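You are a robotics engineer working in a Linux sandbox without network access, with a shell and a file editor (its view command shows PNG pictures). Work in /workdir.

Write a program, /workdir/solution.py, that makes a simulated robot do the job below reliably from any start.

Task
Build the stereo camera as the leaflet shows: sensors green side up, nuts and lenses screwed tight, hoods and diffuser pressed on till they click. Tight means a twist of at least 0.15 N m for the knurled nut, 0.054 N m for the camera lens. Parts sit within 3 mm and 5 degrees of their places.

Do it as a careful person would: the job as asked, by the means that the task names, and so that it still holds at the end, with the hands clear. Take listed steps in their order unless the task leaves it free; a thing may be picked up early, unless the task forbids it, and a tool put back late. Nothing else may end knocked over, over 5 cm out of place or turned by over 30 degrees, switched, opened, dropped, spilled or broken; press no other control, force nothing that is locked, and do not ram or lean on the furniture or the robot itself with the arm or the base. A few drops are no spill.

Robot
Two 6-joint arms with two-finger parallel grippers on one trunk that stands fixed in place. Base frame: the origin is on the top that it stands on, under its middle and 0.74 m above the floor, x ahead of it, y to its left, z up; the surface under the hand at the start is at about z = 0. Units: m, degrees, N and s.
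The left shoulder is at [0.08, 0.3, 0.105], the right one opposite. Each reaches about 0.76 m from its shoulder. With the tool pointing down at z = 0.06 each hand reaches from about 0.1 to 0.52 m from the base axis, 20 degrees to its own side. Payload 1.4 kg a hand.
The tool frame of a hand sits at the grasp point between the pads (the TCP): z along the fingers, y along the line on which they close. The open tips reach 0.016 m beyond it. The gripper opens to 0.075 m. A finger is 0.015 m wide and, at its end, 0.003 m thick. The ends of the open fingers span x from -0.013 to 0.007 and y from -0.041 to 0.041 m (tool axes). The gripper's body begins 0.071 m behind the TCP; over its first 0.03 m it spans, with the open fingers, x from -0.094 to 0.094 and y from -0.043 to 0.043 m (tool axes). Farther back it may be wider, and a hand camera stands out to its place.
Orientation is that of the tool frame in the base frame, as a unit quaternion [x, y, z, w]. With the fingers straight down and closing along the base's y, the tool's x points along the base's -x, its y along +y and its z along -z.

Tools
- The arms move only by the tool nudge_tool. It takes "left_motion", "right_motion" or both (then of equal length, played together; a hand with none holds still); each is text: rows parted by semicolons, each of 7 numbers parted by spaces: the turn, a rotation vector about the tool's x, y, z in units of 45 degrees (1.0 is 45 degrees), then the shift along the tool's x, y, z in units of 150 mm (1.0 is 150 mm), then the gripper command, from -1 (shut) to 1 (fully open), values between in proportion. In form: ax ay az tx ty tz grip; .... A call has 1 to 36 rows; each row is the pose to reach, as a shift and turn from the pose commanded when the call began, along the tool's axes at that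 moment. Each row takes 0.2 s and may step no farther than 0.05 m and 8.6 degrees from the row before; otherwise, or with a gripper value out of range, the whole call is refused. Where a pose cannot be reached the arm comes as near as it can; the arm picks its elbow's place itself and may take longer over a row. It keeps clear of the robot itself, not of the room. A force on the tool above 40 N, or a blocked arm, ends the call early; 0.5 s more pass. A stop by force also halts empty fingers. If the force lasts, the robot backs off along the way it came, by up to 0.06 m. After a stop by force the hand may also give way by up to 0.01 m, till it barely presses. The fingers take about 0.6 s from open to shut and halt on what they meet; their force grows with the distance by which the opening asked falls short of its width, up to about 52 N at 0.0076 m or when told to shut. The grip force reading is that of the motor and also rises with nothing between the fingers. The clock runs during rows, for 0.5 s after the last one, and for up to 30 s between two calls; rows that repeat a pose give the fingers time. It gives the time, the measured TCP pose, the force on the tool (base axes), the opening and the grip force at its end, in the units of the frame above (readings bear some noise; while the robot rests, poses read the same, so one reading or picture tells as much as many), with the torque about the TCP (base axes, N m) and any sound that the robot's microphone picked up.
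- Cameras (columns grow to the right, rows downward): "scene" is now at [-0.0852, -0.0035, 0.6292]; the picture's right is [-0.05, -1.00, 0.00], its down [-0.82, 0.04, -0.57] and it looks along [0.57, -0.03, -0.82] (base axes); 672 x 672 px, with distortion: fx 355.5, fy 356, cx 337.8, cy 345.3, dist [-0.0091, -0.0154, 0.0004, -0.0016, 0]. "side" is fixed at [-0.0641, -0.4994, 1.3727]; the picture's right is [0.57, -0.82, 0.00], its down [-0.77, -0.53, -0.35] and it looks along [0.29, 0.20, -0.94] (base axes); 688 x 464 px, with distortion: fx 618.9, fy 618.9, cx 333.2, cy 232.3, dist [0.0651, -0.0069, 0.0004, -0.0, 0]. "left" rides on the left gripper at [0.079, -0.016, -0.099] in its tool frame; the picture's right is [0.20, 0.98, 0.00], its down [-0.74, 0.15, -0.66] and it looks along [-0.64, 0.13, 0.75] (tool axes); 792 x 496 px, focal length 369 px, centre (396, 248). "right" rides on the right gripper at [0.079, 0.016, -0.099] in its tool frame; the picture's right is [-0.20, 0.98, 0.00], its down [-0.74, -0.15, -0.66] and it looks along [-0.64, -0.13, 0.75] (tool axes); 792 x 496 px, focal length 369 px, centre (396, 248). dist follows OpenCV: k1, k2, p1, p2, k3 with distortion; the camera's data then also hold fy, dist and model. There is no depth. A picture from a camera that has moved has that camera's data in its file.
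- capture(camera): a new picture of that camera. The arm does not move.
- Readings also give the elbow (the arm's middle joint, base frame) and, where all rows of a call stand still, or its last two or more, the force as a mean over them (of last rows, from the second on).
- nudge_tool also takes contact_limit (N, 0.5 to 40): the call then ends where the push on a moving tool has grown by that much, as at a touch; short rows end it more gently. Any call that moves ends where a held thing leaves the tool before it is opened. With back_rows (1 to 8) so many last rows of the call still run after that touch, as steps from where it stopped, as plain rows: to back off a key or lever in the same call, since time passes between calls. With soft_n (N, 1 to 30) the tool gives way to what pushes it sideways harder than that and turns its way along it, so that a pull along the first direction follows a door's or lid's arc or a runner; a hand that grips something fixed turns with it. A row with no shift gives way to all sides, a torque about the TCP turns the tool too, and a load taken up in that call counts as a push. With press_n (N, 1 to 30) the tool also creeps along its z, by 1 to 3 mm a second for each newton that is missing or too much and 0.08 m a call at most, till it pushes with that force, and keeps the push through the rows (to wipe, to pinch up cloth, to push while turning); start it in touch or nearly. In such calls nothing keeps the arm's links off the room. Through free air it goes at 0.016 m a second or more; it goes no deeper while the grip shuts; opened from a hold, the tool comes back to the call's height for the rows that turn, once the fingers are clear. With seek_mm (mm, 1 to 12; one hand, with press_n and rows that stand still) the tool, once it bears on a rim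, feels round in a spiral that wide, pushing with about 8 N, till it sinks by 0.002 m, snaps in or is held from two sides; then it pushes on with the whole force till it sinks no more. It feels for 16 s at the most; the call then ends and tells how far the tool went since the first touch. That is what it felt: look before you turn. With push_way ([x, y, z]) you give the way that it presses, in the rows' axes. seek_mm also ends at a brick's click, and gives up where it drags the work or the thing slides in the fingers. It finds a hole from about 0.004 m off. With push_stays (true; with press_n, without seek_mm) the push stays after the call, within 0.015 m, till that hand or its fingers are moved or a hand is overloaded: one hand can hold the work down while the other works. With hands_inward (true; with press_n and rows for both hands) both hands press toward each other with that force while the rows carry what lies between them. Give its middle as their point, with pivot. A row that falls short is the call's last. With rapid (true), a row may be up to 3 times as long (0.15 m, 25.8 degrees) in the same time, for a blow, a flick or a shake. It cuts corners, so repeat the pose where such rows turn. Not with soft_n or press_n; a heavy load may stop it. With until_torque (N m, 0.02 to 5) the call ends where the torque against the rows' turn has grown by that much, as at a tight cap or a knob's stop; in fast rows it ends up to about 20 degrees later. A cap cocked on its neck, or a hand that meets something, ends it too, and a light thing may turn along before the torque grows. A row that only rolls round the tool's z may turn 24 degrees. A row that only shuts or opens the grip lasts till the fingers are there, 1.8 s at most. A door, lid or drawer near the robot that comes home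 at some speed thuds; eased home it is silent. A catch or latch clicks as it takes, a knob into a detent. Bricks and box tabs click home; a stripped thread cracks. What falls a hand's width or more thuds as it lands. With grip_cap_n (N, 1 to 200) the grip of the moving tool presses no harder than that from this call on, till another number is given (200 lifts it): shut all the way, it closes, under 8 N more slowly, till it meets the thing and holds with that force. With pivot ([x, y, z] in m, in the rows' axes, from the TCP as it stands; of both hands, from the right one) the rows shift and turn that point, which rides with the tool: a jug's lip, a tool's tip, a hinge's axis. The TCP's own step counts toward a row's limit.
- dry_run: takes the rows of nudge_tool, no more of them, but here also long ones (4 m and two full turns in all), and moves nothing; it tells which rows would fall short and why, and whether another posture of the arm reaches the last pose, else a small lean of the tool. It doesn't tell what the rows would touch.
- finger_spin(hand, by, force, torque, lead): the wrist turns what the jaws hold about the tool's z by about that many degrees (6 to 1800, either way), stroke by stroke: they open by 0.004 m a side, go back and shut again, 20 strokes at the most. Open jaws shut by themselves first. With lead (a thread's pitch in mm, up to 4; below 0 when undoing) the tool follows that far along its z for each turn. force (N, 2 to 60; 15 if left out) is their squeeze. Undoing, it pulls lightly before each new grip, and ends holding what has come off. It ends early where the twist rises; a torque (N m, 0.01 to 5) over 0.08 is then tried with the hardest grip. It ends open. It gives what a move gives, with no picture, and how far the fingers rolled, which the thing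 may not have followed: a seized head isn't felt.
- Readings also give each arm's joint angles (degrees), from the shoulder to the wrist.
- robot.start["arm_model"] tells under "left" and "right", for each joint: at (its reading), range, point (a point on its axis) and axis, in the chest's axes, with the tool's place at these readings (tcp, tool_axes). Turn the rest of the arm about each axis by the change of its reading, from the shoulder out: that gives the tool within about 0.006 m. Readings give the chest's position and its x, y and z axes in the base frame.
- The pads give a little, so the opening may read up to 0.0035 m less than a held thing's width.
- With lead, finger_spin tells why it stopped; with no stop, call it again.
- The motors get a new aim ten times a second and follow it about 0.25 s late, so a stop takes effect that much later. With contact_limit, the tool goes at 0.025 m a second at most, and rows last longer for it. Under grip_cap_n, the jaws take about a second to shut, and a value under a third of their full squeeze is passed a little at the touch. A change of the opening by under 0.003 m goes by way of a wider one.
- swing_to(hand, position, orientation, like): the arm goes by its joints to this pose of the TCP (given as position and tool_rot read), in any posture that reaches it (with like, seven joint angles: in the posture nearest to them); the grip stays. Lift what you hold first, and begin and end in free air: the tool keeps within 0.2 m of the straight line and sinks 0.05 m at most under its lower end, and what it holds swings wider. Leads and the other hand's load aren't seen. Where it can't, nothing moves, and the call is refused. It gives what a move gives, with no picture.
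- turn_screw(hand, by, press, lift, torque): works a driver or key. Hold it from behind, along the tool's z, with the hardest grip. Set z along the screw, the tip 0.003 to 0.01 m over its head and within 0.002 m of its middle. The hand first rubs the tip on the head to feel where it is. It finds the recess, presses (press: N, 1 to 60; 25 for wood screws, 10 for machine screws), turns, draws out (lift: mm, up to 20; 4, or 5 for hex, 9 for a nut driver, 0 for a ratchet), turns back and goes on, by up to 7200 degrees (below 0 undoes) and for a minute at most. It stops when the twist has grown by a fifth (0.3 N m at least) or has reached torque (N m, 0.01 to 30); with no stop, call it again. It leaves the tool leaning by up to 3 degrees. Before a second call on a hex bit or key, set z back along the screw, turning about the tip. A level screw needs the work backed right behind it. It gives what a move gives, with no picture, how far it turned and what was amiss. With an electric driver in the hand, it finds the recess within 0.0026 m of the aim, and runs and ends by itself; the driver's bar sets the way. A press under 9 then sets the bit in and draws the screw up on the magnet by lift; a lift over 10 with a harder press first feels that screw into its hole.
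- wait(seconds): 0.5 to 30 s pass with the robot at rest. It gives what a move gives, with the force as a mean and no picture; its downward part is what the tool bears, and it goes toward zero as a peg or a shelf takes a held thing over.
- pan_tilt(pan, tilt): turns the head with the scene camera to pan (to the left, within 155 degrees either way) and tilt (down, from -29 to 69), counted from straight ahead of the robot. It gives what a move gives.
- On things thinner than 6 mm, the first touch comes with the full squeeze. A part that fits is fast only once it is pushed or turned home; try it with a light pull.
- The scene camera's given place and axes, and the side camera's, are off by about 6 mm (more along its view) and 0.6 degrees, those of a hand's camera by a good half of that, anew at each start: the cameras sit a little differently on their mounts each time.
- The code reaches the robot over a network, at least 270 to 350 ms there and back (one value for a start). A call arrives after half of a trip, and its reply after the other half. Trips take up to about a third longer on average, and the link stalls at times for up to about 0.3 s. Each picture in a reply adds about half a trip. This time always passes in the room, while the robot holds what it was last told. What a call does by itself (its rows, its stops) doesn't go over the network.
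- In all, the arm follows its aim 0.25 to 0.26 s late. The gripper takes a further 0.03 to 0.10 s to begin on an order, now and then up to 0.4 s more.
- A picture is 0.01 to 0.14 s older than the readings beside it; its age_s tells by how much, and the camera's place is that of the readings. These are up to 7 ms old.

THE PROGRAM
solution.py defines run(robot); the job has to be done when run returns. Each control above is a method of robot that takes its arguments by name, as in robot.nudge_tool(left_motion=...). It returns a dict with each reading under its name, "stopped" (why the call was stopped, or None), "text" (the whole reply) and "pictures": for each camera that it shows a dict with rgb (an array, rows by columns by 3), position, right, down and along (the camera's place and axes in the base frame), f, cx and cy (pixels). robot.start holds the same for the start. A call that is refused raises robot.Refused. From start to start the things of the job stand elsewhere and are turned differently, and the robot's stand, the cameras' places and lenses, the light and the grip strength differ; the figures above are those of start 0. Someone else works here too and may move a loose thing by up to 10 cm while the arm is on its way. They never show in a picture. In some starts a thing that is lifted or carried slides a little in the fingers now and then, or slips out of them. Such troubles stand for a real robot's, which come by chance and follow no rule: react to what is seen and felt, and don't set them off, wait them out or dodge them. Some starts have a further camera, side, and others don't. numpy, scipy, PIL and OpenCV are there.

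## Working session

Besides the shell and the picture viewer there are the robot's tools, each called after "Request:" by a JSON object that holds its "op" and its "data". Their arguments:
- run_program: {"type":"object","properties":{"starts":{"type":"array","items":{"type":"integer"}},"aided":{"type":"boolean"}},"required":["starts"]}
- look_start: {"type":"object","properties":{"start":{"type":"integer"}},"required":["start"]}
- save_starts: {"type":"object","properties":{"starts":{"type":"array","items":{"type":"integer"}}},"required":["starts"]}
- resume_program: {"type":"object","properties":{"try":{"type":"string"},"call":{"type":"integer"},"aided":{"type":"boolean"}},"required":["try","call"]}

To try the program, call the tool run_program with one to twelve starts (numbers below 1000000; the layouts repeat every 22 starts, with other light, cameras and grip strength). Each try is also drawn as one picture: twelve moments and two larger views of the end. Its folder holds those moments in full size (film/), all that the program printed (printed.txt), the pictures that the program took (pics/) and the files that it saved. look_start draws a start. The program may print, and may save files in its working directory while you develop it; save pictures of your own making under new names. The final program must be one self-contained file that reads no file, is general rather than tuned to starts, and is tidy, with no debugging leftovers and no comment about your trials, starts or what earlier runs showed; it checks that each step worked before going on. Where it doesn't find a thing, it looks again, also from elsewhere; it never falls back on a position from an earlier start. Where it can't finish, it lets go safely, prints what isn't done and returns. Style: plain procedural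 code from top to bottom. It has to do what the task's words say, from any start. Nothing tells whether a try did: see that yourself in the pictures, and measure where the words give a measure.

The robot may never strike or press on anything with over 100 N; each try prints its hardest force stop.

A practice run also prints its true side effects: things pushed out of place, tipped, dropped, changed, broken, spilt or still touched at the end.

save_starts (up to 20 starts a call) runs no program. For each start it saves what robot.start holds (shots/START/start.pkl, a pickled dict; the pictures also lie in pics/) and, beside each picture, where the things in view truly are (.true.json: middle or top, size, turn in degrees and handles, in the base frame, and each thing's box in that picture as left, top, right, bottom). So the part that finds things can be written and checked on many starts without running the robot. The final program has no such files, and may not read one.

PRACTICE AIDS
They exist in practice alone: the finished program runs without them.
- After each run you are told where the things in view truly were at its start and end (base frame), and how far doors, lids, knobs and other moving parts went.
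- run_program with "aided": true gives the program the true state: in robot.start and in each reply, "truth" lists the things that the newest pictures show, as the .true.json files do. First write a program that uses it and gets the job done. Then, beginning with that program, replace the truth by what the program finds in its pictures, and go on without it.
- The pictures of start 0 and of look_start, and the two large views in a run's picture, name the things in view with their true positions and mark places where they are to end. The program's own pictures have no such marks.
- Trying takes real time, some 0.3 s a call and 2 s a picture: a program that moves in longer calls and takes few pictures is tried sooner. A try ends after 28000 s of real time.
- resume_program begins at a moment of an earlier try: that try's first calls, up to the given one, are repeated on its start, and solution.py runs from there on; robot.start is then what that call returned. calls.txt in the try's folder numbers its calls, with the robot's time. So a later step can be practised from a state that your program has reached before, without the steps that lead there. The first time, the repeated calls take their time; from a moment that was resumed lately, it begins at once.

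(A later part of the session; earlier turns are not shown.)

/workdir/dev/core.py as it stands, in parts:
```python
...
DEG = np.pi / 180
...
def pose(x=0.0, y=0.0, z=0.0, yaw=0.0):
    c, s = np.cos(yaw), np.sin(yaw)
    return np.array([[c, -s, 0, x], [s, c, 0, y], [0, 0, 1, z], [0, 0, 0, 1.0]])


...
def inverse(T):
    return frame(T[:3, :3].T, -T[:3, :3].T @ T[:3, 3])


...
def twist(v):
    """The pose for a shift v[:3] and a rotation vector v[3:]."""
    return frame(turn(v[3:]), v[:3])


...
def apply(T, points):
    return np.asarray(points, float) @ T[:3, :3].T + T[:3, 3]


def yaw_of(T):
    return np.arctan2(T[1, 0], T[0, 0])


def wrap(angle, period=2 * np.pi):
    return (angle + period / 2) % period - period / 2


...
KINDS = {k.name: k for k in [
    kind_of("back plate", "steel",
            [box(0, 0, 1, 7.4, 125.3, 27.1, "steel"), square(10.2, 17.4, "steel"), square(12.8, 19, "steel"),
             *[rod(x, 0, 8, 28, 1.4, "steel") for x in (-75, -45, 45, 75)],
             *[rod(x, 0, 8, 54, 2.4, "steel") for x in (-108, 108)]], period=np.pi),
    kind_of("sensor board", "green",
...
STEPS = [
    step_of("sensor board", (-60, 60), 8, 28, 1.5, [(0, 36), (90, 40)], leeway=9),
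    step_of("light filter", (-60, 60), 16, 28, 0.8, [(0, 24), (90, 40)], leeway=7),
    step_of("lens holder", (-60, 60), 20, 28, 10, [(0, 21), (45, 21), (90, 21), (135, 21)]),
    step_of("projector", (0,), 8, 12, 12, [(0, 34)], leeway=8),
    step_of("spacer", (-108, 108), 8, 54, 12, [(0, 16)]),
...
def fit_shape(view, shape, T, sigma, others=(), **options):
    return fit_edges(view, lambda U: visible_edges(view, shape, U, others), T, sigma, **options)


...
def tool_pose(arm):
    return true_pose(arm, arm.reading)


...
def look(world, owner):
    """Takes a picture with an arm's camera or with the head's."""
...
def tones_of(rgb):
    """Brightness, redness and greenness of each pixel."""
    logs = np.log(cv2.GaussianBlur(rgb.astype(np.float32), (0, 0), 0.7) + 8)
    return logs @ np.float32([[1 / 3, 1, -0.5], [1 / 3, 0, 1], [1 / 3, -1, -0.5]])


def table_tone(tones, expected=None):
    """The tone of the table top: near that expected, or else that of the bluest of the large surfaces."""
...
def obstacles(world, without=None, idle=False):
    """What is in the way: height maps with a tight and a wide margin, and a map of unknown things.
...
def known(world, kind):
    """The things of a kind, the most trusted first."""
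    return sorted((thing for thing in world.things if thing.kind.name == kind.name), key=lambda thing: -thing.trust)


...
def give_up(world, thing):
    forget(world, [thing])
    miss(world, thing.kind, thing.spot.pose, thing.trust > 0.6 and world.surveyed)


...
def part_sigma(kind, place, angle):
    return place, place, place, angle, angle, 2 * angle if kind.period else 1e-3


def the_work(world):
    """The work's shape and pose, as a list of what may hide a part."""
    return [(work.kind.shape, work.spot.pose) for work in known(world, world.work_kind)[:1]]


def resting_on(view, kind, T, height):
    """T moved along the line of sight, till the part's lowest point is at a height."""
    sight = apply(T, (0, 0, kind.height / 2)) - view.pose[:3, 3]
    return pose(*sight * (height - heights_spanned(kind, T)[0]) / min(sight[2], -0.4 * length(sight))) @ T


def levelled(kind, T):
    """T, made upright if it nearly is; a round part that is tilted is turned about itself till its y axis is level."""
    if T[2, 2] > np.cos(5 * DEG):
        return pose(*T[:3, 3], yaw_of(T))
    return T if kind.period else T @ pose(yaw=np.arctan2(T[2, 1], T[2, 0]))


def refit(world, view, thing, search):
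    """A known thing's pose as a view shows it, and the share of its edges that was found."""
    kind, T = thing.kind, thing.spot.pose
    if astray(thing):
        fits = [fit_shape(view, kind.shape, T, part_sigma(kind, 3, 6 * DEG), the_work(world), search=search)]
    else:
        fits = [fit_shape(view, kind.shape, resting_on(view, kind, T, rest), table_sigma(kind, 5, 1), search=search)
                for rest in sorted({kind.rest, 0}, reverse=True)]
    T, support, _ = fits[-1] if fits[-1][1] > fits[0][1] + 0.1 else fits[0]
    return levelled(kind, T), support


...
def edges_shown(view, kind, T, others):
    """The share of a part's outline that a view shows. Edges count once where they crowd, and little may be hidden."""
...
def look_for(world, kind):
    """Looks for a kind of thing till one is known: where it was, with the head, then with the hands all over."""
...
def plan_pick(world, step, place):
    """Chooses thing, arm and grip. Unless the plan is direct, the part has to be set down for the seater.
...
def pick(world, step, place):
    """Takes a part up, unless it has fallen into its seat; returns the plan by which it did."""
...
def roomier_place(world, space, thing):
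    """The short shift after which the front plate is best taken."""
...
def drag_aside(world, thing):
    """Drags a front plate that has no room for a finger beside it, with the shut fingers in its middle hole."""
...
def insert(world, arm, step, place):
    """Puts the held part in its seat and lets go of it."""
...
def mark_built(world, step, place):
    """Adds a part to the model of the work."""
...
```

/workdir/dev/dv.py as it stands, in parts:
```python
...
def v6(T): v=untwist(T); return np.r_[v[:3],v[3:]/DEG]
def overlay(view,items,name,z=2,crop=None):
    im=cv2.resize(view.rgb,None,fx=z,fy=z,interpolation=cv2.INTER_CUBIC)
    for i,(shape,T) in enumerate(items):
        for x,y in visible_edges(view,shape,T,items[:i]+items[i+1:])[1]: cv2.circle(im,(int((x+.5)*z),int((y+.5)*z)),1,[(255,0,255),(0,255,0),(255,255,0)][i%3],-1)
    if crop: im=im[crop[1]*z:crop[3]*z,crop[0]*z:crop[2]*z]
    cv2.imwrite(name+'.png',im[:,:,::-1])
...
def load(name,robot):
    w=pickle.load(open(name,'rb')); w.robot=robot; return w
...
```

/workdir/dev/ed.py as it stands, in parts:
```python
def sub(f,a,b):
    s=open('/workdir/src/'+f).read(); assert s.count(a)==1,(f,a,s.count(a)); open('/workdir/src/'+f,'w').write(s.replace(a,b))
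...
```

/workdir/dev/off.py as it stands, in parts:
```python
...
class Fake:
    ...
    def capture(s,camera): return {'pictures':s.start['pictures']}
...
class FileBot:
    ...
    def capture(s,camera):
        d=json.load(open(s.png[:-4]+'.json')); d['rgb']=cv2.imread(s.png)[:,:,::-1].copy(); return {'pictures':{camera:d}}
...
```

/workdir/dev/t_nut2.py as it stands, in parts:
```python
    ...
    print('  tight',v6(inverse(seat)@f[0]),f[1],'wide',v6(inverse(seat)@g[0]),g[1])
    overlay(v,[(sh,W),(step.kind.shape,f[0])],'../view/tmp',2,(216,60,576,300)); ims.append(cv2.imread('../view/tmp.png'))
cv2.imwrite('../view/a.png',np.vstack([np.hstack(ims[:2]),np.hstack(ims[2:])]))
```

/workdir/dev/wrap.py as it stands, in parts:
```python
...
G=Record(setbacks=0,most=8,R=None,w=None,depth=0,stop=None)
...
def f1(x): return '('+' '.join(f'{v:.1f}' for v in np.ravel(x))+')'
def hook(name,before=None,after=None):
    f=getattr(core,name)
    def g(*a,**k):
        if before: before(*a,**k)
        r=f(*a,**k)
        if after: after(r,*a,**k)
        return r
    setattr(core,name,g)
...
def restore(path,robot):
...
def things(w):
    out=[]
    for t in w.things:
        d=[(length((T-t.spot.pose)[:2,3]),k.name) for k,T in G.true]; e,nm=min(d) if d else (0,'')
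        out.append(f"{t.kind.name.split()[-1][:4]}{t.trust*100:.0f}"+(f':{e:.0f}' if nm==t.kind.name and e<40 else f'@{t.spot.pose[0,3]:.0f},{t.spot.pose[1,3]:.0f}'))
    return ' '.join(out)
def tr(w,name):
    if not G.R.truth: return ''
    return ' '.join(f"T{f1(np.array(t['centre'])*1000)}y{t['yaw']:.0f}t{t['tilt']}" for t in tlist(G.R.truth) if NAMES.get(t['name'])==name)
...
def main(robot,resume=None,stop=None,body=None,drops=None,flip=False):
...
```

```bash
cd /workdir && cat > solution.py <<'E'
import sys
sys.path.insert(0,'/workdir/dev')
import wrap,core
from dv import *
def body(w):
    P=wrap.P; G=wrap.G; G.w=w
    step=core.STEPS[5]; w.to_do=w.to_do[9:]; kind=step.kind
    def truth(): 
        for h in ('left','right'):
            if w.arms[h].reading[2,3]<150: G.R.capture(camera=h); P(wrap.tr(w,'front plate'),'|',wrap.tr(w,'back plate'))
    thing=known(w,kind)[0]; P('start',wrap.f1(thing.spot.pose[:3,3]))
    real=core.roomier_place
    d=thing.spot.pose[:3,1]; d=d*np.sign((known(w,w.work_kind)[0].spot.pose-thing.spot.pose)[:3,3]@d)
    core.roomier_place=lambda *a: 38*d
    wrap.hook('rise',lambda w_,s,a,*x: sys._getframe(2).f_code.co_name=='drag_aside' and (P('tip',wrap.f1(apply(core.tool_pose(a),(0,0,15))),wrap.f1(G.R.last[a.hand+'_ft_force'])),truth()))
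    core.drag_aside(w,thing); truth()
    core.roomier_place=real
    give_up(w,thing); core.look_for(w,kind); thing=known(w,kind)[0]; P('found',wrap.f1(v6(thing.spot.pose)),thing.trust)
    core.drag_aside(w,thing); truth(); P('believed',wrap.f1(v6(thing.spot.pose)))
    core.pick(w,step,0); truth()
def run(robot):
    wrap.main(robot,resume='/workdir/runs/051_start31/w76.pkl.gz',body=body)
E
cat > dev/t_drag.py <<'E'
import wrap,core,time
from dv import *
for n in (372,404,434):
    w=wrap.restore(f'/workdir/runs/039_start118/w{n}.pkl.gz',None)
    if w.to_do[0][0].kind.name=='front plate': break
print(n,w.to_do[0][0].kind.name, v6(known(w,w.work_kind)[0].spot.pose))
step=w.to_do[0][0]; thing=known(w,step.kind)[0]; W=known(w,w.work_kind)[0].spot.pose; print(v6(thing.spot.pose))
s=np.sign(apply(inverse(W),thing.spot.pose[:3,3])[1])
class Stop(Exception): pass
def go(w,arm,poses,op): print('   go',arm.hand,poses[0][:3,3],poses[0][:3,0],poses[0][:3,2]); raise Stop
core.go_over=go
for d,yaw,roll in ((48,-1,2),(55,8,0),(42,0,-12),(62,0,0)):
    thing.spot=Record(pose=W@pose(-4,s*d,13,yaw*DEG)@twist((0,0,0,s*roll*DEG,0,0))); t=time.time()
    p=plan_pick(w,step,0); print(d,yaw,'cost',p.cost,time.time()-t)
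    sh=roomier_place(w,obstacles(w,thing,idle=True),thing); print('   shift',sh,time.time()-t)
    try: drag_aside(w,thing)
    except Stop: pass
    thing.spot=Record(pose=pose(*sh)@thing.spot.pose); print('   after',plan_pick(w,step,0).cost,time.time()-t)
E
cd dev && timeout 200 python t_drag.py
```

```text
Traceback (most recent call last):
  File "/workdir/dev/t_drag.py", line 4, in <module>
    w=wrap.restore(f'/workdir/runs/039_start118/w{n}.pkl.gz',None)
      ^^^^^^^^^^^^
AttributeError: 'function' object has no attribute 'restore'
```

Request:
{"op": "resume_program", "data": {"try": "051_start31", "call": 76, "aided": true}}

```text
start 31: the program crashed; ended at 156 s after 0 calls; force stops 0; side effects: none; picture: runs/061_start31/film.png
truly, at the start (base frame, m): camera back plate middle [0.453, -0.009, 0.027], turned -5.0 degrees; sensor board middle [0.117, 0.213, 0.004], turned 100.0 degrees; light filter middle [0.125, -0.053, 0.016], turned 29.0 degrees; lens holder middle [0.44, 0.069, 0.012], turned 8.0 degrees; brass spacer middle [0.147, 0.051, 0.015], turned 163.0 degrees; sensor board middle [0.068, 0.139, 0.004], turned 139.0 degrees; light filter middle [0.19, -0.017, 0.016], turned 29.0 degrees; lens holder middle [0.347, -0.246, 0.012], turned 4.0 degrees; brass spacer middle [0.213, 0.125, 0.015], turned -158.0 degrees; blue projector middle [0.554, 0.119, 0.023], turned 5.0 degrees; orange front plate middle [0.43, -0.105, 0.019], turned 0.0 degrees; knurled nut middle [0.256, 0.012, 0.008], turned -96.0 degrees; camera lens middle [0.512, -0.206, 0.017], turned -180.0 degrees; lens hood middle [0.726, -0.182, 0.018], turned -43.0 degrees; knurled nut middle [0.458, -0.253, 0.008], turned 147.0 degrees; camera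 lens middle [0.605, -0.094, 0.017], turned -50.0 degrees
truly, at the end (base frame, m): camera back plate middle [0.453, -0.009, 0.027], turned -5.0 degrees; sensor board middle [0.117, 0.213, 0.004], turned 100.0 degrees; light filter middle [0.125, -0.053, 0.016], turned 29.0 degrees; lens holder middle [0.44, 0.069, 0.012], turned 8.0 degrees; brass spacer middle [0.147, 0.051, 0.015], turned 163.0 degrees; sensor board middle [0.068, 0.139, 0.004], turned 139.0 degrees; light filter middle [0.19, -0.017, 0.016], turned 29.0 degrees; lens holder middle [0.347, -0.246, 0.012], turned 4.0 degrees; brass spacer middle [0.213, 0.125, 0.015], turned -158.0 degrees; blue projector middle [0.554, 0.119, 0.023], turned 5.0 degrees; orange front plate middle [0.43, -0.105, 0.019], turned 0.0 degrees; knurled nut middle [0.256, 0.012, 0.008], turned -96.0 degrees; camera lens middle [0.512, -0.206, 0.017], turned -180.0 degrees; lens hood middle [0.726, -0.182, 0.018], turned -43.0 degrees; knurled nut middle [0.458, -0.253, 0.008], turned 147.0 degrees; camera lens middle [0.605, -0.094, 0.017], turned -50.0 degrees
Traceback (most recent call last):
  File "solution.py", line 22, in run
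    wrap.main(robot,resume='/workdir/runs/051_start31/w76.pkl.gz',body=body)
    ^^^^^^^^^
AttributeError: 'function' object has no attribute 'main'
```

```bash
cd /workdir && sed -i 's/^import wrap,core,time/import core,time\nimport wrap as WR/; s/wrap\.restore/WR.restore/' dev/t_drag.py && cd dev && timeout 200 python t_drag.py; cd ..; cp solution.py /tmp/quick.py; cat > solution.py <<'E'
import sys
sys.path.insert(0,'/workdir/dev')
import core
import wrap as WR
from dv import *
def run(robot):
    P=WR.P; G=WR.G; nw=core.new_world
    def new_world(R):
        start=dict(R.start); start['pictures']={c:R.capture(camera=c)['pictures'][c] for c in ('left','right','scene')}
        tones=pickle.load(open('/workdir/shots/0/start.pkl','rb'))
        w=nw(Record(start=start)); w.robot=R
        for o,n in ((w.arms['left'],'left'),(w.arms['right'],'right'),(w.head,'scene')):
            import glob; o.tone=table_tone(tones_of(cv2.imread(glob.glob(f'/workdir/runs/057_start316/pics/000_{n}.png')[0])[:,:,::-1].copy()))
        for k in range(9): core.mark_built(w,*w.to_do[0])
        return w
    core.new_world=new_world
    def truth(w):
        for h in ('left','right'):
            if w.arms[h].reading[2,3]<150: G.R.capture(camera=h); P(WR.tr(w,'front plate'),'|',WR.tr(w,'back plate'))
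    WR.hook('rise',lambda w,s,a,*x: sys._getframe(2).f_code.co_name=='drag_aside' and (P('tip',WR.f1(apply(core.tool_pose(a),(0,0,15))),WR.f1(G.R.last[a.hand+'_ft_force'])),truth(w)))
    WR.hook('drag_aside',lambda w,t: P('drag',WR.f1(v6(t.spot.pose)),t.trust),lambda r,w,t: (P('dragged',WR.f1(v6(t.spot.pose))),truth(w)))
    WR.hook('find_in_seat',None,lambda r,*a: P('  in seat',r and f'{r[1]:.2f}'))
    WR.main(robot,stop=lambda w: len(w.to_do)<=6)
E
ls runs/057_start316/pics | head
```

```text
372 front plate [398.19  21.18   0.     0.     0.    -0.92]
[381.53 -56.27  14.     0.     0.    -0.19]
48 -1 cost inf 0.9221906661987305
   shift [ -1.34 -39.98   0.  ] 1.363037347793579
   go right [393.42 -26.75  29.  ] [-1.  0.  0.] [ 0.  0. -1.]
   after 1.9789731895583569 2.7549402713775635
55 8 cost inf 0.876828670501709
   shift [  4.93 -39.69   0.  ] 1.4169671535491943
   go right [393.31 -33.75  29.  ] [-1.  0.  0.] [ 0.  0. -1.]
   after 2.739688413013455 2.857301712036133
42 0 cost inf 0.9035952091217041
   shift [ -0.64 -39.99   0.  ] 1.3434720039367676
   go right [393.52 -20.75  29.  ] [-1.  0.  0.] [ 0.  0. -1.]
   after 3.5813516583958087 2.8122024536132812
62 0 cost 3.1818780266509856 0.12089800834655762
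   shift [ -0.4 -25.    0. ] 0.5530045032501221
   go right [393.2  -40.75  29.  ] [-1.  0.  0.] [ 0.  0. -1.]
   after 1.9023012270298088 2.1072304248809814
000_left.json
000_left.png
000_right.json
000_right.png
000_scene.json
000_scene.png
000_side.json
000_side.png
002_scene.json
002_scene.png
```

Request:
{"op": "resume_program", "data": {"try": "057_start316", "call": 416, "aided": true}}

```text
start 316: the program ran to its end; ended at 2091 s after 647 calls; force stops 0; side effects: none; picture: runs/062_start316/film.png
truly, at the start (base frame, m): camera back plate middle [0.395, 0.019, 0.027], turned 179.0 degrees; sensor board middle [-0.056, 0.105, 0.004], turned -94.0 degrees; light filter middle [0.15, 0.067, 0.016], turned -11.0 degrees; lens holder middle [0.372, 0.222, 0.012], turned 46.0 degrees; brass spacer middle [0.129, -0.013, 0.015], turned 13.0 degrees; sensor board middle [0.445, -0.13, 0.004], turned 145.0 degrees; light filter middle [0.222, 0.053, 0.016], turned -11.0 degrees; lens holder middle [0.287, 0.156, 0.012], turned -83.0 degrees; brass spacer middle [0.129, -0.064, 0.015], turned 39.0 degrees; blue projector middle [0.472, 0.15, 0.023], turned 34.0 degrees; orange front plate middle [0.38, -0.055, 0.019], turned 0.0 degrees; knurled nut middle [0.309, -0.167, 0.008], turned 99.0 degrees; camera lens middle [0.611, 0.153, 0.017], turned 164.0 degrees; lens hood middle [0.549, 0.118, 0.018], turned 95.0 degrees; knurled nut middle [0.347, 0.16, 0.008], turned -125.0 degrees; camera lens middle [0.625, -0.205, 0.017], turned -33.0 degrees
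truly, at the end (base frame, m): camera back plate middle [0.395, 0.019, 0.027], turned 179.0 degrees; sensor board middle [0.455, 0.018, 0.012], turned 179.0 degrees; light filter middle [0.455, 0.019, 0.018], turned -2.0 degrees; lens holder middle [0.455, 0.018, 0.032], turned -1.0 degrees; brass spacer middle [0.287, 0.02, 0.023], turned 8.0 degrees; sensor board middle [0.335, 0.019, 0.012], turned 179.0 degrees; light filter middle [0.335, 0.02, 0.018], turned -1.0 degrees; lens holder middle [0.335, 0.019, 0.032], turned 179.0 degrees; brass spacer middle [0.503, 0.018, 0.023], turned 66.0 degrees; blue projector middle [0.395, 0.019, 0.031], turned 89.0 degrees; orange front plate middle [0.391, -0.029, 0.018], turned -2.0 degrees; knurled nut middle [0.309, -0.167, 0.008], turned 99.0 degrees; camera lens middle [0.611, 0.153, 0.017], turned 164.0 degrees; lens hood middle [0.549, 0.118, 0.018], turned 95.0 degrees; knurled nut middle [0.347, 0.16, 0.008], turned -125.0 degrees; camera lens middle [0.625, -0.205, 0.017], turned -33.0 degrees
```

```bash
cd /workdir; cut -c1-200 runs/062_start316/out.txt | head -120
```

```text
[9 712s] room wall -180 276 leaflet (-14.0 417.0) 165
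[18 724s] room wall -0 1008 leaflet (825.9 16.4) 3
[36 764s]  observe left True 6 of 8
[39 768s]  observe left True 5 of 8
[42 774s]  observe left True 4 of 8
[45 780s]  observe left True 2 of 8
[48 786s]  observe left True 4 of 8
[50 793s] calibrated left (-0.4 -1.2 -1.1 -0.9 1.3 3.3 0.1 0.2 0.2 0.2) (-2.0 -2.7 -1.4) mount (-0.1 -2.2 -0.5) misfit (0.3 1.3 2.6)
[55 800s]  observe right True 7 of 8
[58 806s]  observe right True 5 of 8
[61 810s]  observe right True 4 of 8
[64 815s]  observe right True 5 of 9
[67 819s]  observe right True 4 of 8
[69 826s] calibrated right (0.2 0.5 -0.7 -1.0 1.5 2.1 0.1 0.2 0.5 -0.1) (2.2 -7.9 1.5) mount (-1.8 1.3 4.7) misfit (0.7 2.3 3.3)
[75 834s] room wall 90 486 leaflet (403.0 263.0) 89
[77 842s] surveyed 8 of 11 nut84:2 nut87:3 hood86:4 lens70:4 plat71:2 diff85@504,-170 hood85@694,165 lens75:4
[77 842s] ===== front plate 0 cpu21 12:24
[77 842s]  search back plate
[87 855s] round nut84:2 nut87:3 hood86:5 lens70:4 plat71:2 diff85@504,-170 hood85@695,165 lens75:5
[102 893s]  observe left True 3 of 8
[105 900s]  observe left True 0 of 8
[108 906s]  observe left True 5 of 8
[111 911s]  observe left True 1 of 8
[116 925s]  observe right True 0 of 8
[119 932s]  observe right True 3 of 8
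[119 932s] SETBACK no free way was found ['pick', 'approach', 'look_for', 'look_from_aside', 'travel']
[122 941s]  observe right True 2 of 8
[127 952s]  observe left True 5 of 8
[130 959s]  observe left True 2 of 8
[134 970s]  observe left True 0 of 8
[137 978s]  observe left True 0 of 8
[142 988s]  observe right True 0 of 8
[145 995s]  observe right True 1 of 8
[148 1000s]  observe right True 5 of 8
[151 1007s]  observe right True 3 of 8
[153 1015s] SETBACK no back plate was found ['run', 'build_in', 'pick', 'approach', 'look_for']
Setback with the front plate: no back plate was found
[159 1023s] round nut86:1 nut87:2 hood86:3 plat71:2 diff85@503,-170 hood87@693,164 lens75:4 lens73:2
[159 1023s] ===== front plate 0 cpu44 12:28
[159 1023s]  search back plate
[169 1040s] round nut86:1 nut87:2 hood86:3 plat71:2 diff85@503,-170 hood87@693,164 lens75:4 lens73:2
[185 1084s]  observe left True 0 of 8
[188 1091s]  observe left True 2 of 8
[191 1099s]  observe left True 2 of 8
[194 1105s]  observe left True 2 of 9
[200 1124s]  observe right True 0 of 9
[203 1132s]  observe right True 1 of 9
[206 1137s]  observe right True 4 of 9
[209 1143s]  observe right True 3 of 9
[214 1156s]  observe left True 4 of 9
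[217 1160s]  observe left True 2 of 9
[220 1166s]  observe left True 1 of 9
[223 1172s]  observe left True 3 of 9
[228 1184s]  observe right True 1 of 9
[231 1189s]  observe right True 6 of 9
[234 1196s]  observe right True 5 of 9
[237 1202s]  observe right True 1 of 9
[239 1210s] SETBACK no back plate was found ['run', 'build_in', 'pick', 'approach', 'look_for']
Setback with the front plate: no back plate was found
[245 1218s] round nut86:2 nut87:3 hood86:4 plat71:3 diff85@502,-171 hood88@694,162 lens75:5 lens78:3 nut44@501,36
[245 1218s] ===== front plate 0 cpu69 12:32
[245 1218s]  search back plate
[255 1234s] round nut86:2 nut87:3 hood86:4 plat71:3 diff85@502,-171 hood88@693,162 lens75:5 lens78:3 nut44@501,36
[271 1278s]  observe left True 0 of 9
[274 1285s]  observe left True 1 of 9
[277 1292s]  observe left True 2 of 9
[280 1300s]  observe left True 3 of 9
[286 1318s]  observe right True 0 of 9
[289 1325s]  observe right True 1 of 9
[292 1329s]  observe right True 4 of 9
[295 1334s]  observe right True 2 of 9
[300 1344s]  observe left True 5 of 9
[303 1350s]  observe left True 2 of 9
[306 1355s]  observe left True 3 of 9
[309 1360s]  observe left True 3 of 9
[314 1371s]  observe right True 2 of 9
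[317 1377s]  observe right True 4 of 9
[320 1382s]  observe right True 1 of 9
[323 1389s]  observe right True 2 of 9
[325 1395s] SETBACK no back plate was found ['run', 'build_in', 'pick', 'approach', 'look_for']
Setback with the front plate: no back plate was found
[331 1403s] round nut88:3 nut87:3 plat71:3 diff85@501,-171 lens77:5 nut44@501,36 hood87:4 lens72:4 hood79@692,160
[331 1403s] ===== front plate 0 cpu89 12:35
[331 1403s]  search back plate
[341 1419s] round nut88:3 nut87:3 plat71:3 diff85@501,-171 lens77:5 nut44@501,36 hood87:4 lens72:4 hood79@692,161
[357 1462s]  observe left True 0 of 9
[360 1470s]  observe left True 2 of 9
[363 1478s]  observe left True 2 of 9
[366 1485s]  observe left True 3 of 9
[372 1503s]  observe right True 0 of 9
[375 1510s]  observe right True 1 of 9
[378 1514s]  observe right True 4 of 9
[381 1521s]  observe right True 3 of 9
[386 1532s]  observe left True 4 of 9
[389 1538s]  observe left True 2 of 9
[392 1543s]  observe left True 3 of 9
[395 1548s]  observe left True 3 of 9
[400 1559s]  observe right True 1 of 9
[403 1564s]  observe right True 3 of 9
[406 1568s]  observe right True 5 of 9
[409 1574s]  observe right True 3 of 9
[411 1582s] SETBACK no back plate was found ['run', 'build_in', 'pick', 'approach', 'look_for']
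Setback with the front plate: no back plate was found
[417 1590s] round nut89:3 nut87:3 plat71:3 diff85@501,-171 lens78:5 nut44@501,35 hood87:4 lens72:3 hood87@690,161
[417 1590s] ===== front plate 0 cpu110 12:39
[417 1590s]  search back plate
[427 1607s] round nut89:3 nut87:3 plat71:3 diff85@501,-171 lens78:5 nut44@501,35 hood87:4 lens72:3 hood87@690,161
[443 1650s]  observe left True 0 of 9
[446 1657s]  observe left True 2 of 9
[449 1665s]  observe left True 1 of 9
[452 1670s]  observe left True 5 of 9
[458 1689s]  observe right True 0 of 9
[461 1697s]  observe right True 1 of 9
[464 1701s]  observe right True 4 of 9
[467 1708s]  observe right True 3 of 9
[472 1719s]  observe left True 4 of 9
[475 1725s]  observe left True 2 of 9
[478 1730s]  observe left True 2 of 9
[481 1735s]  observe left True 3 of 9
[486 1747s]  observe right True 1 of 9
```

```bash
cd /workdir && ls runs/062_start316/w77.pkl.gz && cat > solution.py <<'E'
import sys
sys.path.insert(0,'/workdir/dev')
import core
import wrap as WR
from dv import *
def run(robot):
    P=WR.P; G=WR.G; t0=time.time()
    def cap(*a,**k):
        if time.time()-t0>240: P('time cap'); raise SystemExit
    WR.hook('play',cap); WR.hook('head_views',cap)
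    def truth(w):
        for h in ('left','right'):
            if w.arms[h].reading[2,3]<150: G.R.capture(camera=h); P(WR.tr(w,'front plate'),'|',WR.tr(w,'back plate'))
    WR.hook('rise',lambda w,s,a,*x: sys._getframe(2).f_code.co_name=='drag_aside' and (P('tip',WR.f1(apply(core.tool_pose(a),(0,0,15))),WR.f1(G.R.last[a.hand+'_ft_force'])),truth(w)))
    WR.hook('drag_aside',lambda w,t: P('drag',WR.f1(v6(t.spot.pose)),t.trust),lambda r,w,t: (P('dragged',WR.f1(v6(t.spot.pose))),truth(w)))
    WR.hook('find_in_seat',None,lambda r,*a: P('  in seat',r and f'{r[1]:.2f}'))
    def body(w):
        for a in w.arms.values(): a.command,a.aim_is_exact,a.grip=a.reading,False,1.0
        w.things.append(Record(kind=w.work_kind,spot=Record(pose=pose(395,19,0,179*DEG)),trust=1.0,shot=None)); w.work_yaw=179*DEG
        core.new_world=lambda r: w; core.stand_down=lambda w: None; core.run(G.R)
    WR.main(robot,resume='/workdir/runs/062_start316/w77.pkl.gz',body=body,stop=lambda w: len(w.to_do)<=7)
E
```

```text
runs/062_start316/w77.pkl.gz
```

Request:
{"op": "resume_program", "data": {"try": "057_start316", "call": 416, "aided": true}}

```text
start 316: the program ran to its end; ended at 917 s after 108 calls; force stops 0; side effects: none; picture: runs/063_start316/film.png
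truly, at the start (base frame, m): camera back plate middle [0.395, 0.019, 0.027], turned 179.0 degrees; sensor board middle [-0.056, 0.105, 0.004], turned -94.0 degrees; light filter middle [0.15, 0.067, 0.016], turned -11.0 degrees; lens holder middle [0.372, 0.222, 0.012], turned 46.0 degrees; brass spacer middle [0.129, -0.013, 0.015], turned 13.0 degrees; sensor board middle [0.445, -0.13, 0.004], turned 145.0 degrees; light filter middle [0.222, 0.053, 0.016], turned -11.0 degrees; lens holder middle [0.287, 0.156, 0.012], turned -83.0 degrees; brass spacer middle [0.129, -0.064, 0.015], turned 39.0 degrees; blue projector middle [0.472, 0.15, 0.023], turned 34.0 degrees; orange front plate middle [0.38, -0.055, 0.019], turned 0.0 degrees; knurled nut middle [0.309, -0.167, 0.008], turned 99.0 degrees; camera lens middle [0.611, 0.153, 0.017], turned 164.0 degrees; lens hood middle [0.549, 0.118, 0.018], turned 95.0 degrees; knurled nut middle [0.347, 0.16, 0.008], turned -125.0 degrees; camera lens middle [0.625, -0.205, 0.017], turned -33.0 degrees
truly, at the end (base frame, m): camera back plate middle [0.395, 0.019, 0.027], turned 179.0 degrees; sensor board middle [0.455, 0.018, 0.012], turned 179.0 degrees; light filter middle [0.455, 0.019, 0.018], turned -2.0 degrees; lens holder middle [0.455, 0.018, 0.032], turned -1.0 degrees; brass spacer middle [0.287, 0.02, 0.023], turned 8.0 degrees; sensor board middle [0.335, 0.019, 0.012], turned 179.0 degrees; light filter middle [0.335, 0.02, 0.018], turned -1.0 degrees; lens holder middle [0.335, 0.019, 0.032], turned 179.0 degrees; brass spacer middle [0.503, 0.018, 0.023], turned 66.0 degrees; blue projector middle [0.395, 0.019, 0.031], turned 89.0 degrees; orange front plate middle [0.392, -0.055, 0.015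], turned 0.0 degrees; knurled nut middle [0.309, -0.167, 0.008], turned 99.0 degrees; camera lens middle [0.611, 0.153, 0.017], turned 164.0 degrees; lens hood middle [0.549, 0.118, 0.018], turned 95.0 degrees; knurled nut middle [0.347, 0.16, 0.008], turned -125.0 degrees; camera lens middle [0.625, -0.205, 0.017], turned -33.0 degrees
```

```bash
cd /workdir; cut -c1-200 runs/063_start316/out.txt | head -60
```

```text
[77 702s] ===== front plate 0 cpu0 12:53
[77 702s]  plan left pitch 0 q6 36 w55.6 cost inf False (392.5 -30.0 26.5) trust 0.71
[77 702s] drag (392.5 -30.0 14.0 0.0 0.0 -1.3) 0.706695363358796
[86 725s] tip (391.0 -55.8 15.0) (-1.2 0.7 0.6)
[87 725s] T(390.0 -45.0 17.0)y0t24 | T(395.0 19.0 27.0)y179t0
[88 727s] dragged (390.4 -58.0 14.3 0.0 0.0 -2.4)
[89 727s]   MOVED orange front plate (390.0 -40.0 15.0) tilt 22 from (391.0 -29.0 18.0)
[89 727s] T(390.0 -40.0 15.0)y2t22 | T(395.0 19.0 27.0)y179t0
[89 727s]  plan right pitch 12 q6 -41 w55.6 cost 2.2 True (388.3 -57.9 27.5) trust 0.71
[93 731s]  observe right True 2 of 9
[93 731s]   gone front plate (390.4 -58.0 14.3) tilt 0 0.71
[93 731s]   holds False 0.13 (390.4 -58.0 14.3) tilt 0
[93 731s]   stray front plate None T(390.0 -40.0 15.0)y2t22
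[93 731s]  search front plate
[98 737s]   stray front plate None T(390.0 -40.0 15.0)y2t22
[98 737s]  observe right True 1 of 8
[101 743s]   stray front plate None T(390.0 -40.0 15.0)y2t22
[101 743s]  observe right True 1 of 8
[104 747s]   stray front plate None T(390.0 -40.0 15.0)y2t22
[104 747s]  observe right True 1 of 8
[107 751s]   stray front plate None T(390.0 -40.0 15.0)y2t22
[107 751s]  observe right True 1 of 8
[113 765s]   stray front plate (393.2 -42.0 14.0) tilt 22 0.55 T(390.0 -40.0 15.0)y2t22
[113 765s]  observe left True 1 of 9
[116 774s]   holds True 0.89 (395.9 -40.9 14.7) tilt 22
[116 774s]  plan left pitch -22 q6 36 w55.6 cost inf False (395.8 -36.3 28.6) trust 0.55
[116 774s] drag (395.9 -40.9 14.7 -21.6 -0.2 1.6) 0.5533897514210863
[125 802s] tip (392.0 -66.2 10.8) (-0.9 -1.0 -0.2)
[126 802s] T(392.0 -56.0 15.0)y0t22 | T(395.0 19.0 27.0)y179t0
[127 805s] dragged (392.8 -69.3 10.3 -22.6 -0.1 1.6)
[128 805s]   MOVED orange front plate (392.0 -55.0 15.0) tilt 22 from (390.0 -40.0 15.0)
[128 805s] T(392.0 -55.0 15.0)y0t22 | T(395.0 19.0 27.0)y179t0
[128 805s]  plan left pitch 25 q6 43 w55.6 cost 7.5 True (390.6 -64.3 29.5) trust 0.55
[134 818s]  observe left True 1 of 9
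[134 818s]   holds False 0.52 (392.8 -69.3 10.3) tilt 23
[134 818s]   stray front plate None T(392.0 -55.0 15.0)y0t22
[134 818s]  search front plate
[146 838s] round nut84@348,157 nut87@309,-170 hood86@552,115 lens70@614,151 diff85@502,-172 hood85@693,161 lens75@627,-211 plat100@397,15 plat59@389,-59
[146 838s]  plan right pitch 12 q6 -38 w55.6 cost 1.8 True (387.3 -59.0 27.2) trust 0.59
[150 849s]  observe right True 2 of 9
[150 849s]   holds False 0.53 (389.4 -59.0 14.0) tilt 0
[150 849s]   stray front plate None T(392.0 -55.0 15.0)y0t22
[150 849s]  search front plate
[162 870s] round nut84@348,157 nut87@309,-170 hood86@552,115 lens70@614,151 diff85@501,-172 hood85@693,161 lens75@627,-211 plat100@397,15 plat61@389,-59
[162 870s]  plan left pitch 12 q6 42 w55.6 cost 1.8 True (387.2 -58.6 27.2) trust 0.61
[165 880s]  observe left True 1 of 9
[165 880s]   gone front plate (389.2 -59.7 14.0) tilt 0 0.61
[165 880s]   holds False 0.52 (389.2 -59.7 14.0) tilt 0
[165 880s]   stray front plate None T(392.0 -55.0 15.0)y0t22
[165 880s] SETBACK no front plate was where it seemed to be ['body', 'run', 'build_in', 'pick', 'approach']
Setback with the front plate: no front plate was where it seemed to be
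[174 896s] round nut84@348,157 nut87@309,-171 hood86@552,114 lens70@615,149 diff85@501,-173 hood85@694,159 lens75@627,-212 plat100@397,15 plat59@389,-60
[174 896s] ===== front plate 0 cpu25 12:56
[174 896s]  plan right pitch 12 q6 -38 w55.6 cost 2.6 True (386.5 -59.7 27.2) trust 0.59
[177 904s]  observe right True 2 of 9
[177 904s]   holds False 0.54 (388.5 -59.7 14.0) tilt 0
[177 904s]   stray front plate None T(392.0 -55.0 15.0)y0t22
[177 904s]  search front plate
[181 909s]   stray front plate None T(392.0 -55.0 15.0)y0t22
[181 909s]  observe right True 1 of 8
```

```bash
cd /workdir && python - <<'E'
import sys; sys.path.insert(0,'dev')
from ed import *
sub('hb_stray.py','''    T, support, _ = fits[-1] if fits[-1][1] > fits[0][1] + 0.1 else fits[0]
    return levelled(kind, T), support
''','''    best = fits[-1] if fits[-1][1] > fits[0][1] + 0.1 else fits[0]
    if kind.name == "front plate" and best[1] < 0.7:
        fit = fit_leaning(world, view, kind, T)
        best = fit if fit[1] > max(best[1] + 0.12, 0.7) else best
    return levelled(kind, best[0]), best[1]
''')
sub('hb_stray.py','def refit(world','''def fit_leaning(world, view, kind, T):
    """The best fit of a plate near T that lies flat on the table or leans with one long edge on it."""
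    guesses = [pose(*T[:3, 3], yaw_of(T)) @ twist((0, aside, 0, roll * DEG, 0, 0))
               for roll in (-20, 0, 20) for aside in (-8, 8)]
    return max((fit_shape(view, kind.shape, resting_on(view, kind, guess, 0), part_sigma(kind, 4, 5 * DEG),
                          the_work(world), search=25, reaches=(6, 4, 3, 2, 1.5)) for guess in guesses),
               key=lambda fit: fit[1])


def refit(world''')
E
python dev/build.py; cat > dev/t_lean.py <<'E'
import core,time,glob,json
import wrap as WR
from dv import *
w=WR.restore('/workdir/runs/062_start316/w77.pkl.gz',None)
w.things.append(Record(kind=w.work_kind,spot=Record(pose=pose(396,17,0,179*DEG)),trust=1.0,shot=None))
kind=KINDS['front plate']; ims=[]
fs=sorted([f for f in glob.glob('/workdir/runs/063_start316/pics/*.png') if 'left' in f or 'right' in f],key=lambda f:int(f.split('/')[-1].split('_')[0]))
for f in fs[1:]:
    hand=f.split('_')[-1][:-4]; pic=json.load(open(f[:-3]+'json')); pic['rgb']=cv2.imread(f)[:,:,::-1].copy()
    arm=w.arms[hand]; arm.opening=67; w.robot=Record(capture=lambda camera:{'pictures':{hand:pic}}); v=look(w,arm)
    i=fs.index(f); T=pose(392.5,-30,14,-1.3*DEG) if i<2 else pose(390,-58,14,-2*DEG); t=time.time()
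    U,su=refit(w,v,Record(kind=kind,spot=Record(pose=T)),14); print(f.split('/')[-1],v6(U),f'{su:.2f} shown {edges_shown(v,kind,U,the_work(w)):.2f} {time.time()-t:.1f}s')
    if i in (1,4,len(fs)-2,len(fs)-1): overlay(v,[(kind.shape,U)],'../view/tmp',1); ims.append(cv2.imread('../view/tmp.png'))
cv2.imwrite('../view/a.png',np.vstack([np.hstack(ims[:2]),np.hstack(ims[2:4])]))
E
cd dev; timeout 100 python t_lean.py
```

```text
Traceback (most recent call last):
  File "/workdir/dev/t_lean.py", line 12, in <module>
    U,su=refit(w,v,Record(kind=kind,spot=Record(pose=T)),14); print(f.split('/')[-1],v6(U),f'{su:.2f} shown {edges_shown(v,kind,U,the_work(w)):.2f} {time.time()-t:.1f}s')
         ~~~~~^^^^^^^^^^^^^^^^^^^^^^^^^^^^^^^^^^^^^^^^^^^^^^
TypeError: refit() takes from 2 to 3 positional arguments but 4 were given
```

View /workdir/view/a.png

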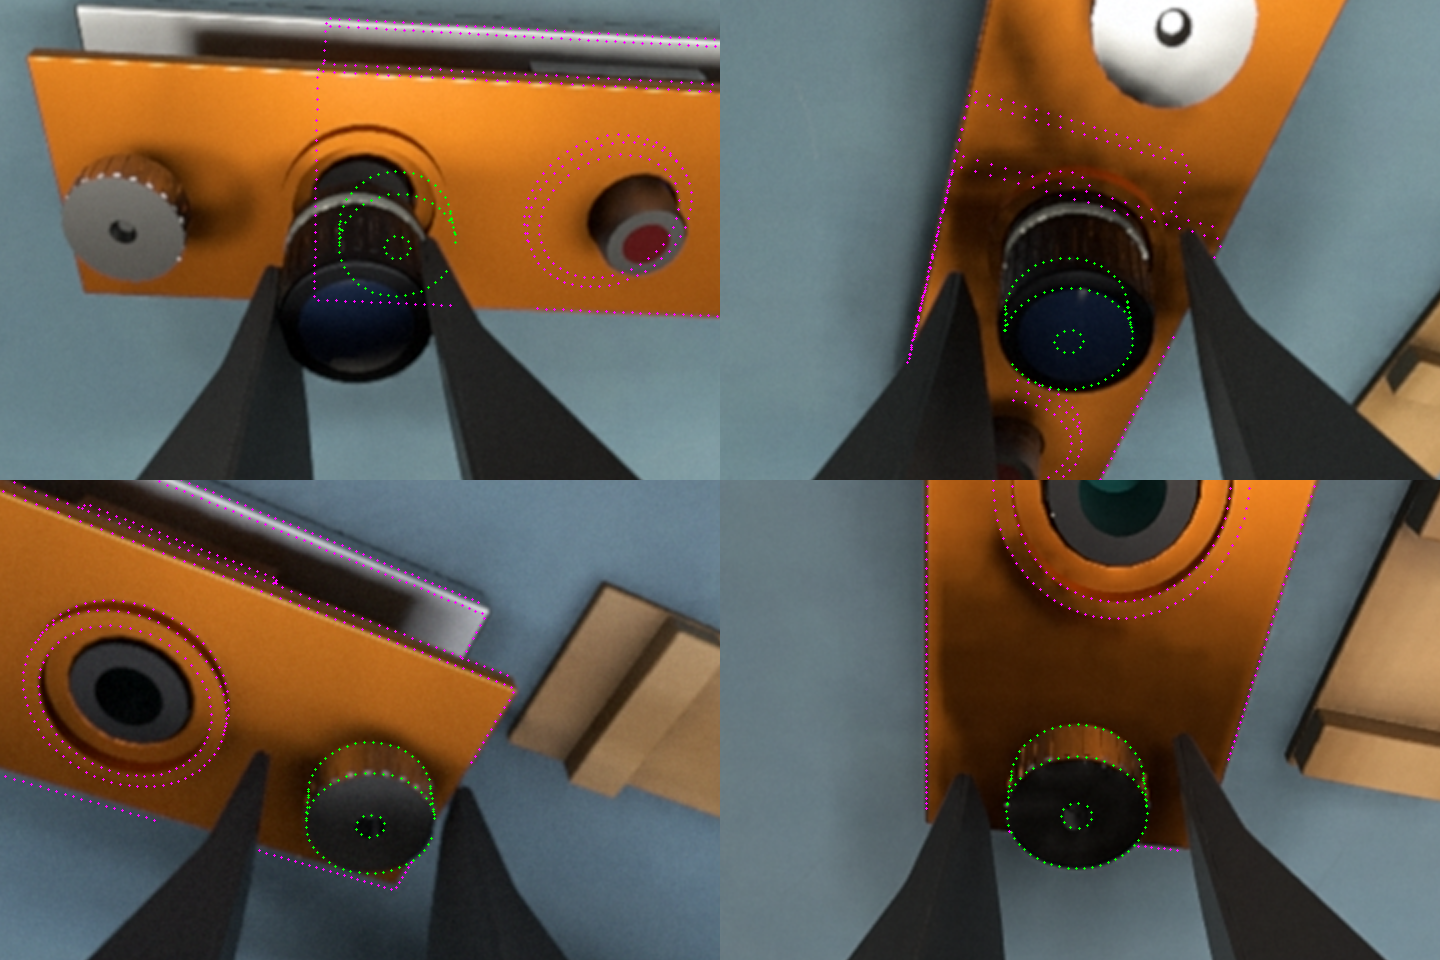

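```bash
cd /workdir/dev && sed -i 's/U,su=refit/U,su=core.refit/' t_lean.py && timeout 100 python t_lean.py
```

```text
477_right.png [394.79 -35.48  16.73   0.     0.    -2.68] 0.13 shown 0.16 0.3s
479_right.png [386.83 -50.58  13.     0.     0.    -0.6 ] 0.14 shown 0.15 0.3s
483_right.png [393.55 -43.79   8.27 -21.62  -1.31   1.59] 0.85 shown 0.82 0.3s
489_right.png [394.16 -45.07   7.03 -19.96  -1.69   1.32] 0.88 shown 0.86 0.3s
492_right.png [392.07 -50.46  15.45   0.     0.    -2.13] 0.27 shown 0.28 0.3s
495_right.png [391.23 -47.49  14.02   0.     0.    -2.42] 0.29 shown 0.32 0.4s
498_right.png [392.35 -49.46  15.18   0.     0.    -2.21] 0.30 shown 0.31 0.4s
504_left.png [391.66 -51.38  11.47   0.     0.    -1.01] 0.15 shown 0.16 0.3s
508_left.png [392.91 -48.81  13.18   0.     0.    -3.49] 0.16 shown 0.17 0.4s
515_right.png [386.8  -51.41  13.54   0.     0.    -0.79] 0.10 shown 0.09 0.3s
518_right.png [385.83 -61.1   11.86   0.     0.    -2.46] 0.19 shown 0.22 0.4s
520_right.png [389.56 -59.53  13.39   0.     0.    -2.01] 0.32 shown 0.33 0.3s
527_left.png [394.83 -57.94  14.2  -22.04   0.55   0.2 ] 0.89 shown 0.87 0.3s
543_right.png [393.72 -59.41   9.23 -21.95  -0.25  -0.01] 0.88 shown 0.90 0.3s
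558_left.png [393.31 -57.43  16.65 -24.24  -0.06   0.06] 0.72 shown 0.71 0.3s
570_right.png [393.47 -59.34   9.35 -21.97  -0.22  -0.  ] 0.89 shown 0.88 0.3s
574_right.png [394.63 -60.35   9.58 -21.96  -0.04  -0.37] 0.91 shown 0.90 0.3s
577_right.png [390.57 -55.14  14.58   0.     0.    -1.42] 0.39 shown 0.42 0.3s
```

View /workdir/view/a.png

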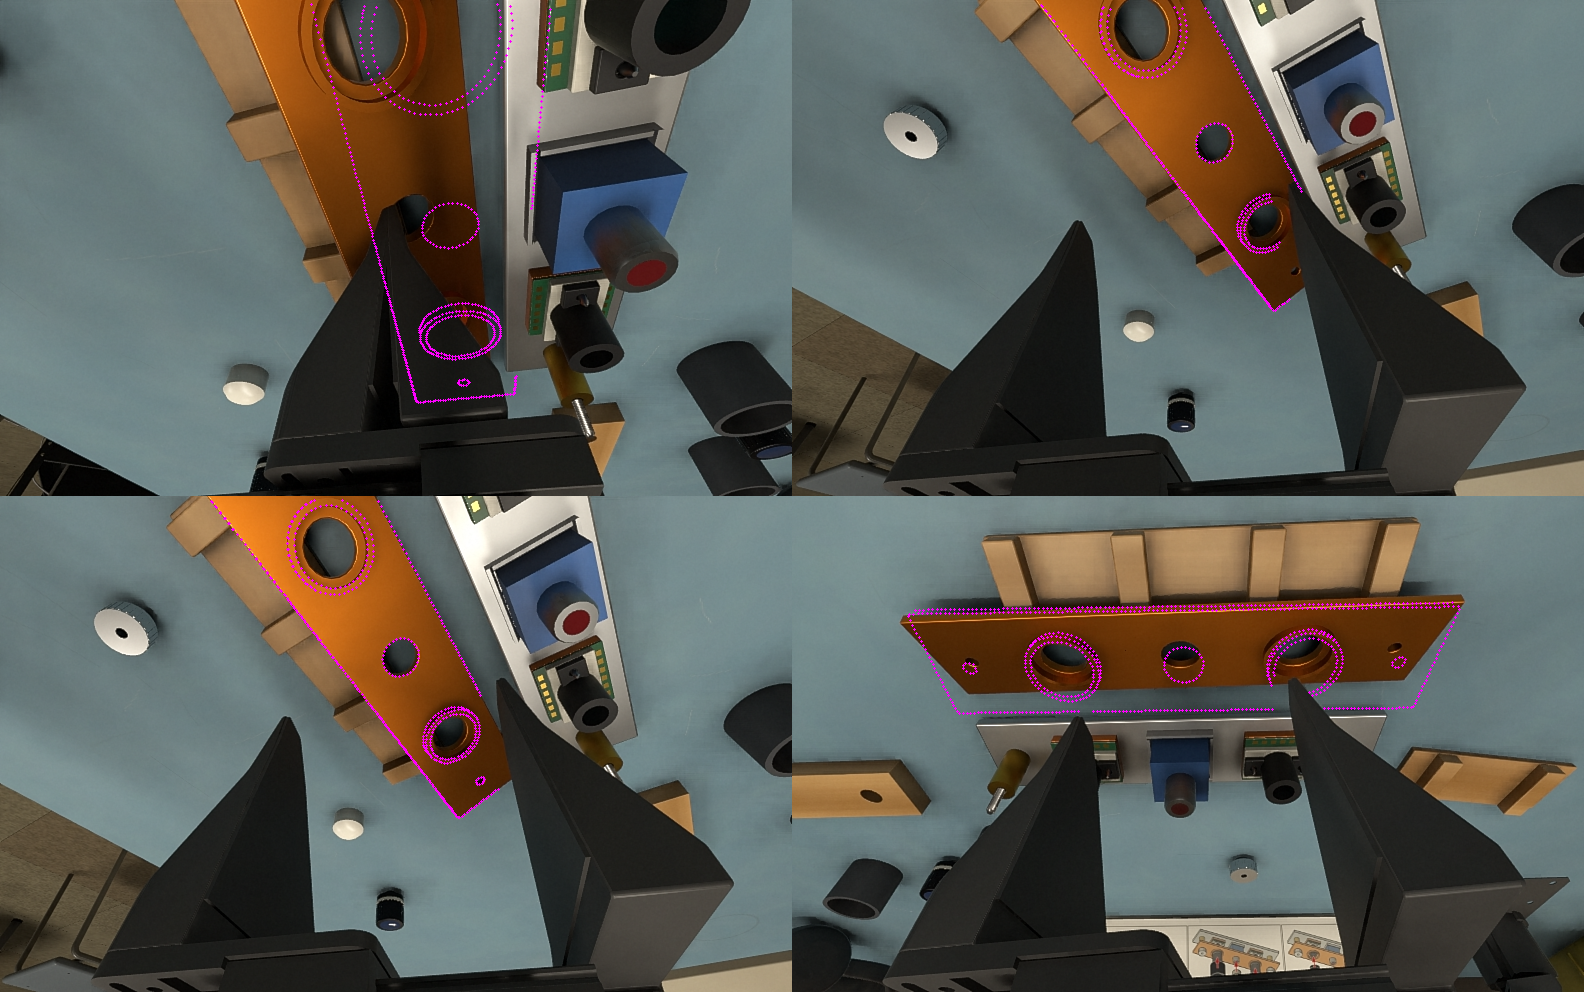

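```bash
cd /workdir && sed -i 's/t0>240/t0>270/' solution.py
```

```text
(no output)
```

Request:
{"op": "resume_program", "data": {"try": "057_start316", "call": 416, "aided": true}}

```text
start 316: the program ran to its end; ended at 895 s after 103 calls; force stops 0; side effects: none; picture: runs/064_start316/film.png
truly, at the start (base frame, m): camera back plate middle [0.395, 0.019, 0.027], turned 179.0 degrees; sensor board middle [-0.056, 0.105, 0.004], turned -94.0 degrees; light filter middle [0.15, 0.067, 0.016], turned -11.0 degrees; lens holder middle [0.372, 0.222, 0.012], turned 46.0 degrees; brass spacer middle [0.129, -0.013, 0.015], turned 13.0 degrees; sensor board middle [0.445, -0.13, 0.004], turned 145.0 degrees; light filter middle [0.222, 0.053, 0.016], turned -11.0 degrees; lens holder middle [0.287, 0.156, 0.012], turned -83.0 degrees; brass spacer middle [0.129, -0.064, 0.015], turned 39.0 degrees; blue projector middle [0.472, 0.15, 0.023], turned 34.0 degrees; orange front plate middle [0.38, -0.055, 0.019], turned 0.0 degrees; knurled nut middle [0.309, -0.167, 0.008], turned 99.0 degrees; camera lens middle [0.611, 0.153, 0.017], turned 164.0 degrees; lens hood middle [0.549, 0.118, 0.018], turned 95.0 degrees; knurled nut middle [0.347, 0.16, 0.008], turned -125.0 degrees; camera lens middle [0.625, -0.205, 0.017], turned -33.0 degrees
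truly, at the end (base frame, m): camera back plate middle [0.395, 0.019, 0.027], turned 179.0 degrees; sensor board middle [0.455, 0.018, 0.012], turned 179.0 degrees; light filter middle [0.455, 0.019, 0.018], turned -2.0 degrees; lens holder middle [0.455, 0.018, 0.032], turned -1.0 degrees; brass spacer middle [0.287, 0.02, 0.023], turned 8.0 degrees; sensor board middle [0.335, 0.019, 0.012], turned 179.0 degrees; light filter middle [0.335, 0.02, 0.018], turned -1.0 degrees; lens holder middle [0.335, 0.019, 0.032], turned 179.0 degrees; brass spacer middle [0.503, 0.018, 0.023], turned 66.0 degrees; blue projector middle [0.395, 0.019, 0.031], turned 89.0 degrees; orange front plate middle [0.396, 0.018, 0.042], turned -1.0 degrees; knurled nut middle [0.309, -0.167, 0.008], turned 99.0 degrees; camera lens middle [0.611, 0.153, 0.017], turned 164.0 degrees; lens hood middle [0.549, 0.118, 0.018], turned 95.0 degrees; knurled nut middle [0.347, 0.16, 0.008], turned -125.0 degrees; camera lens middle [0.625, -0.205, 0.017], turned -33.0 degrees
```

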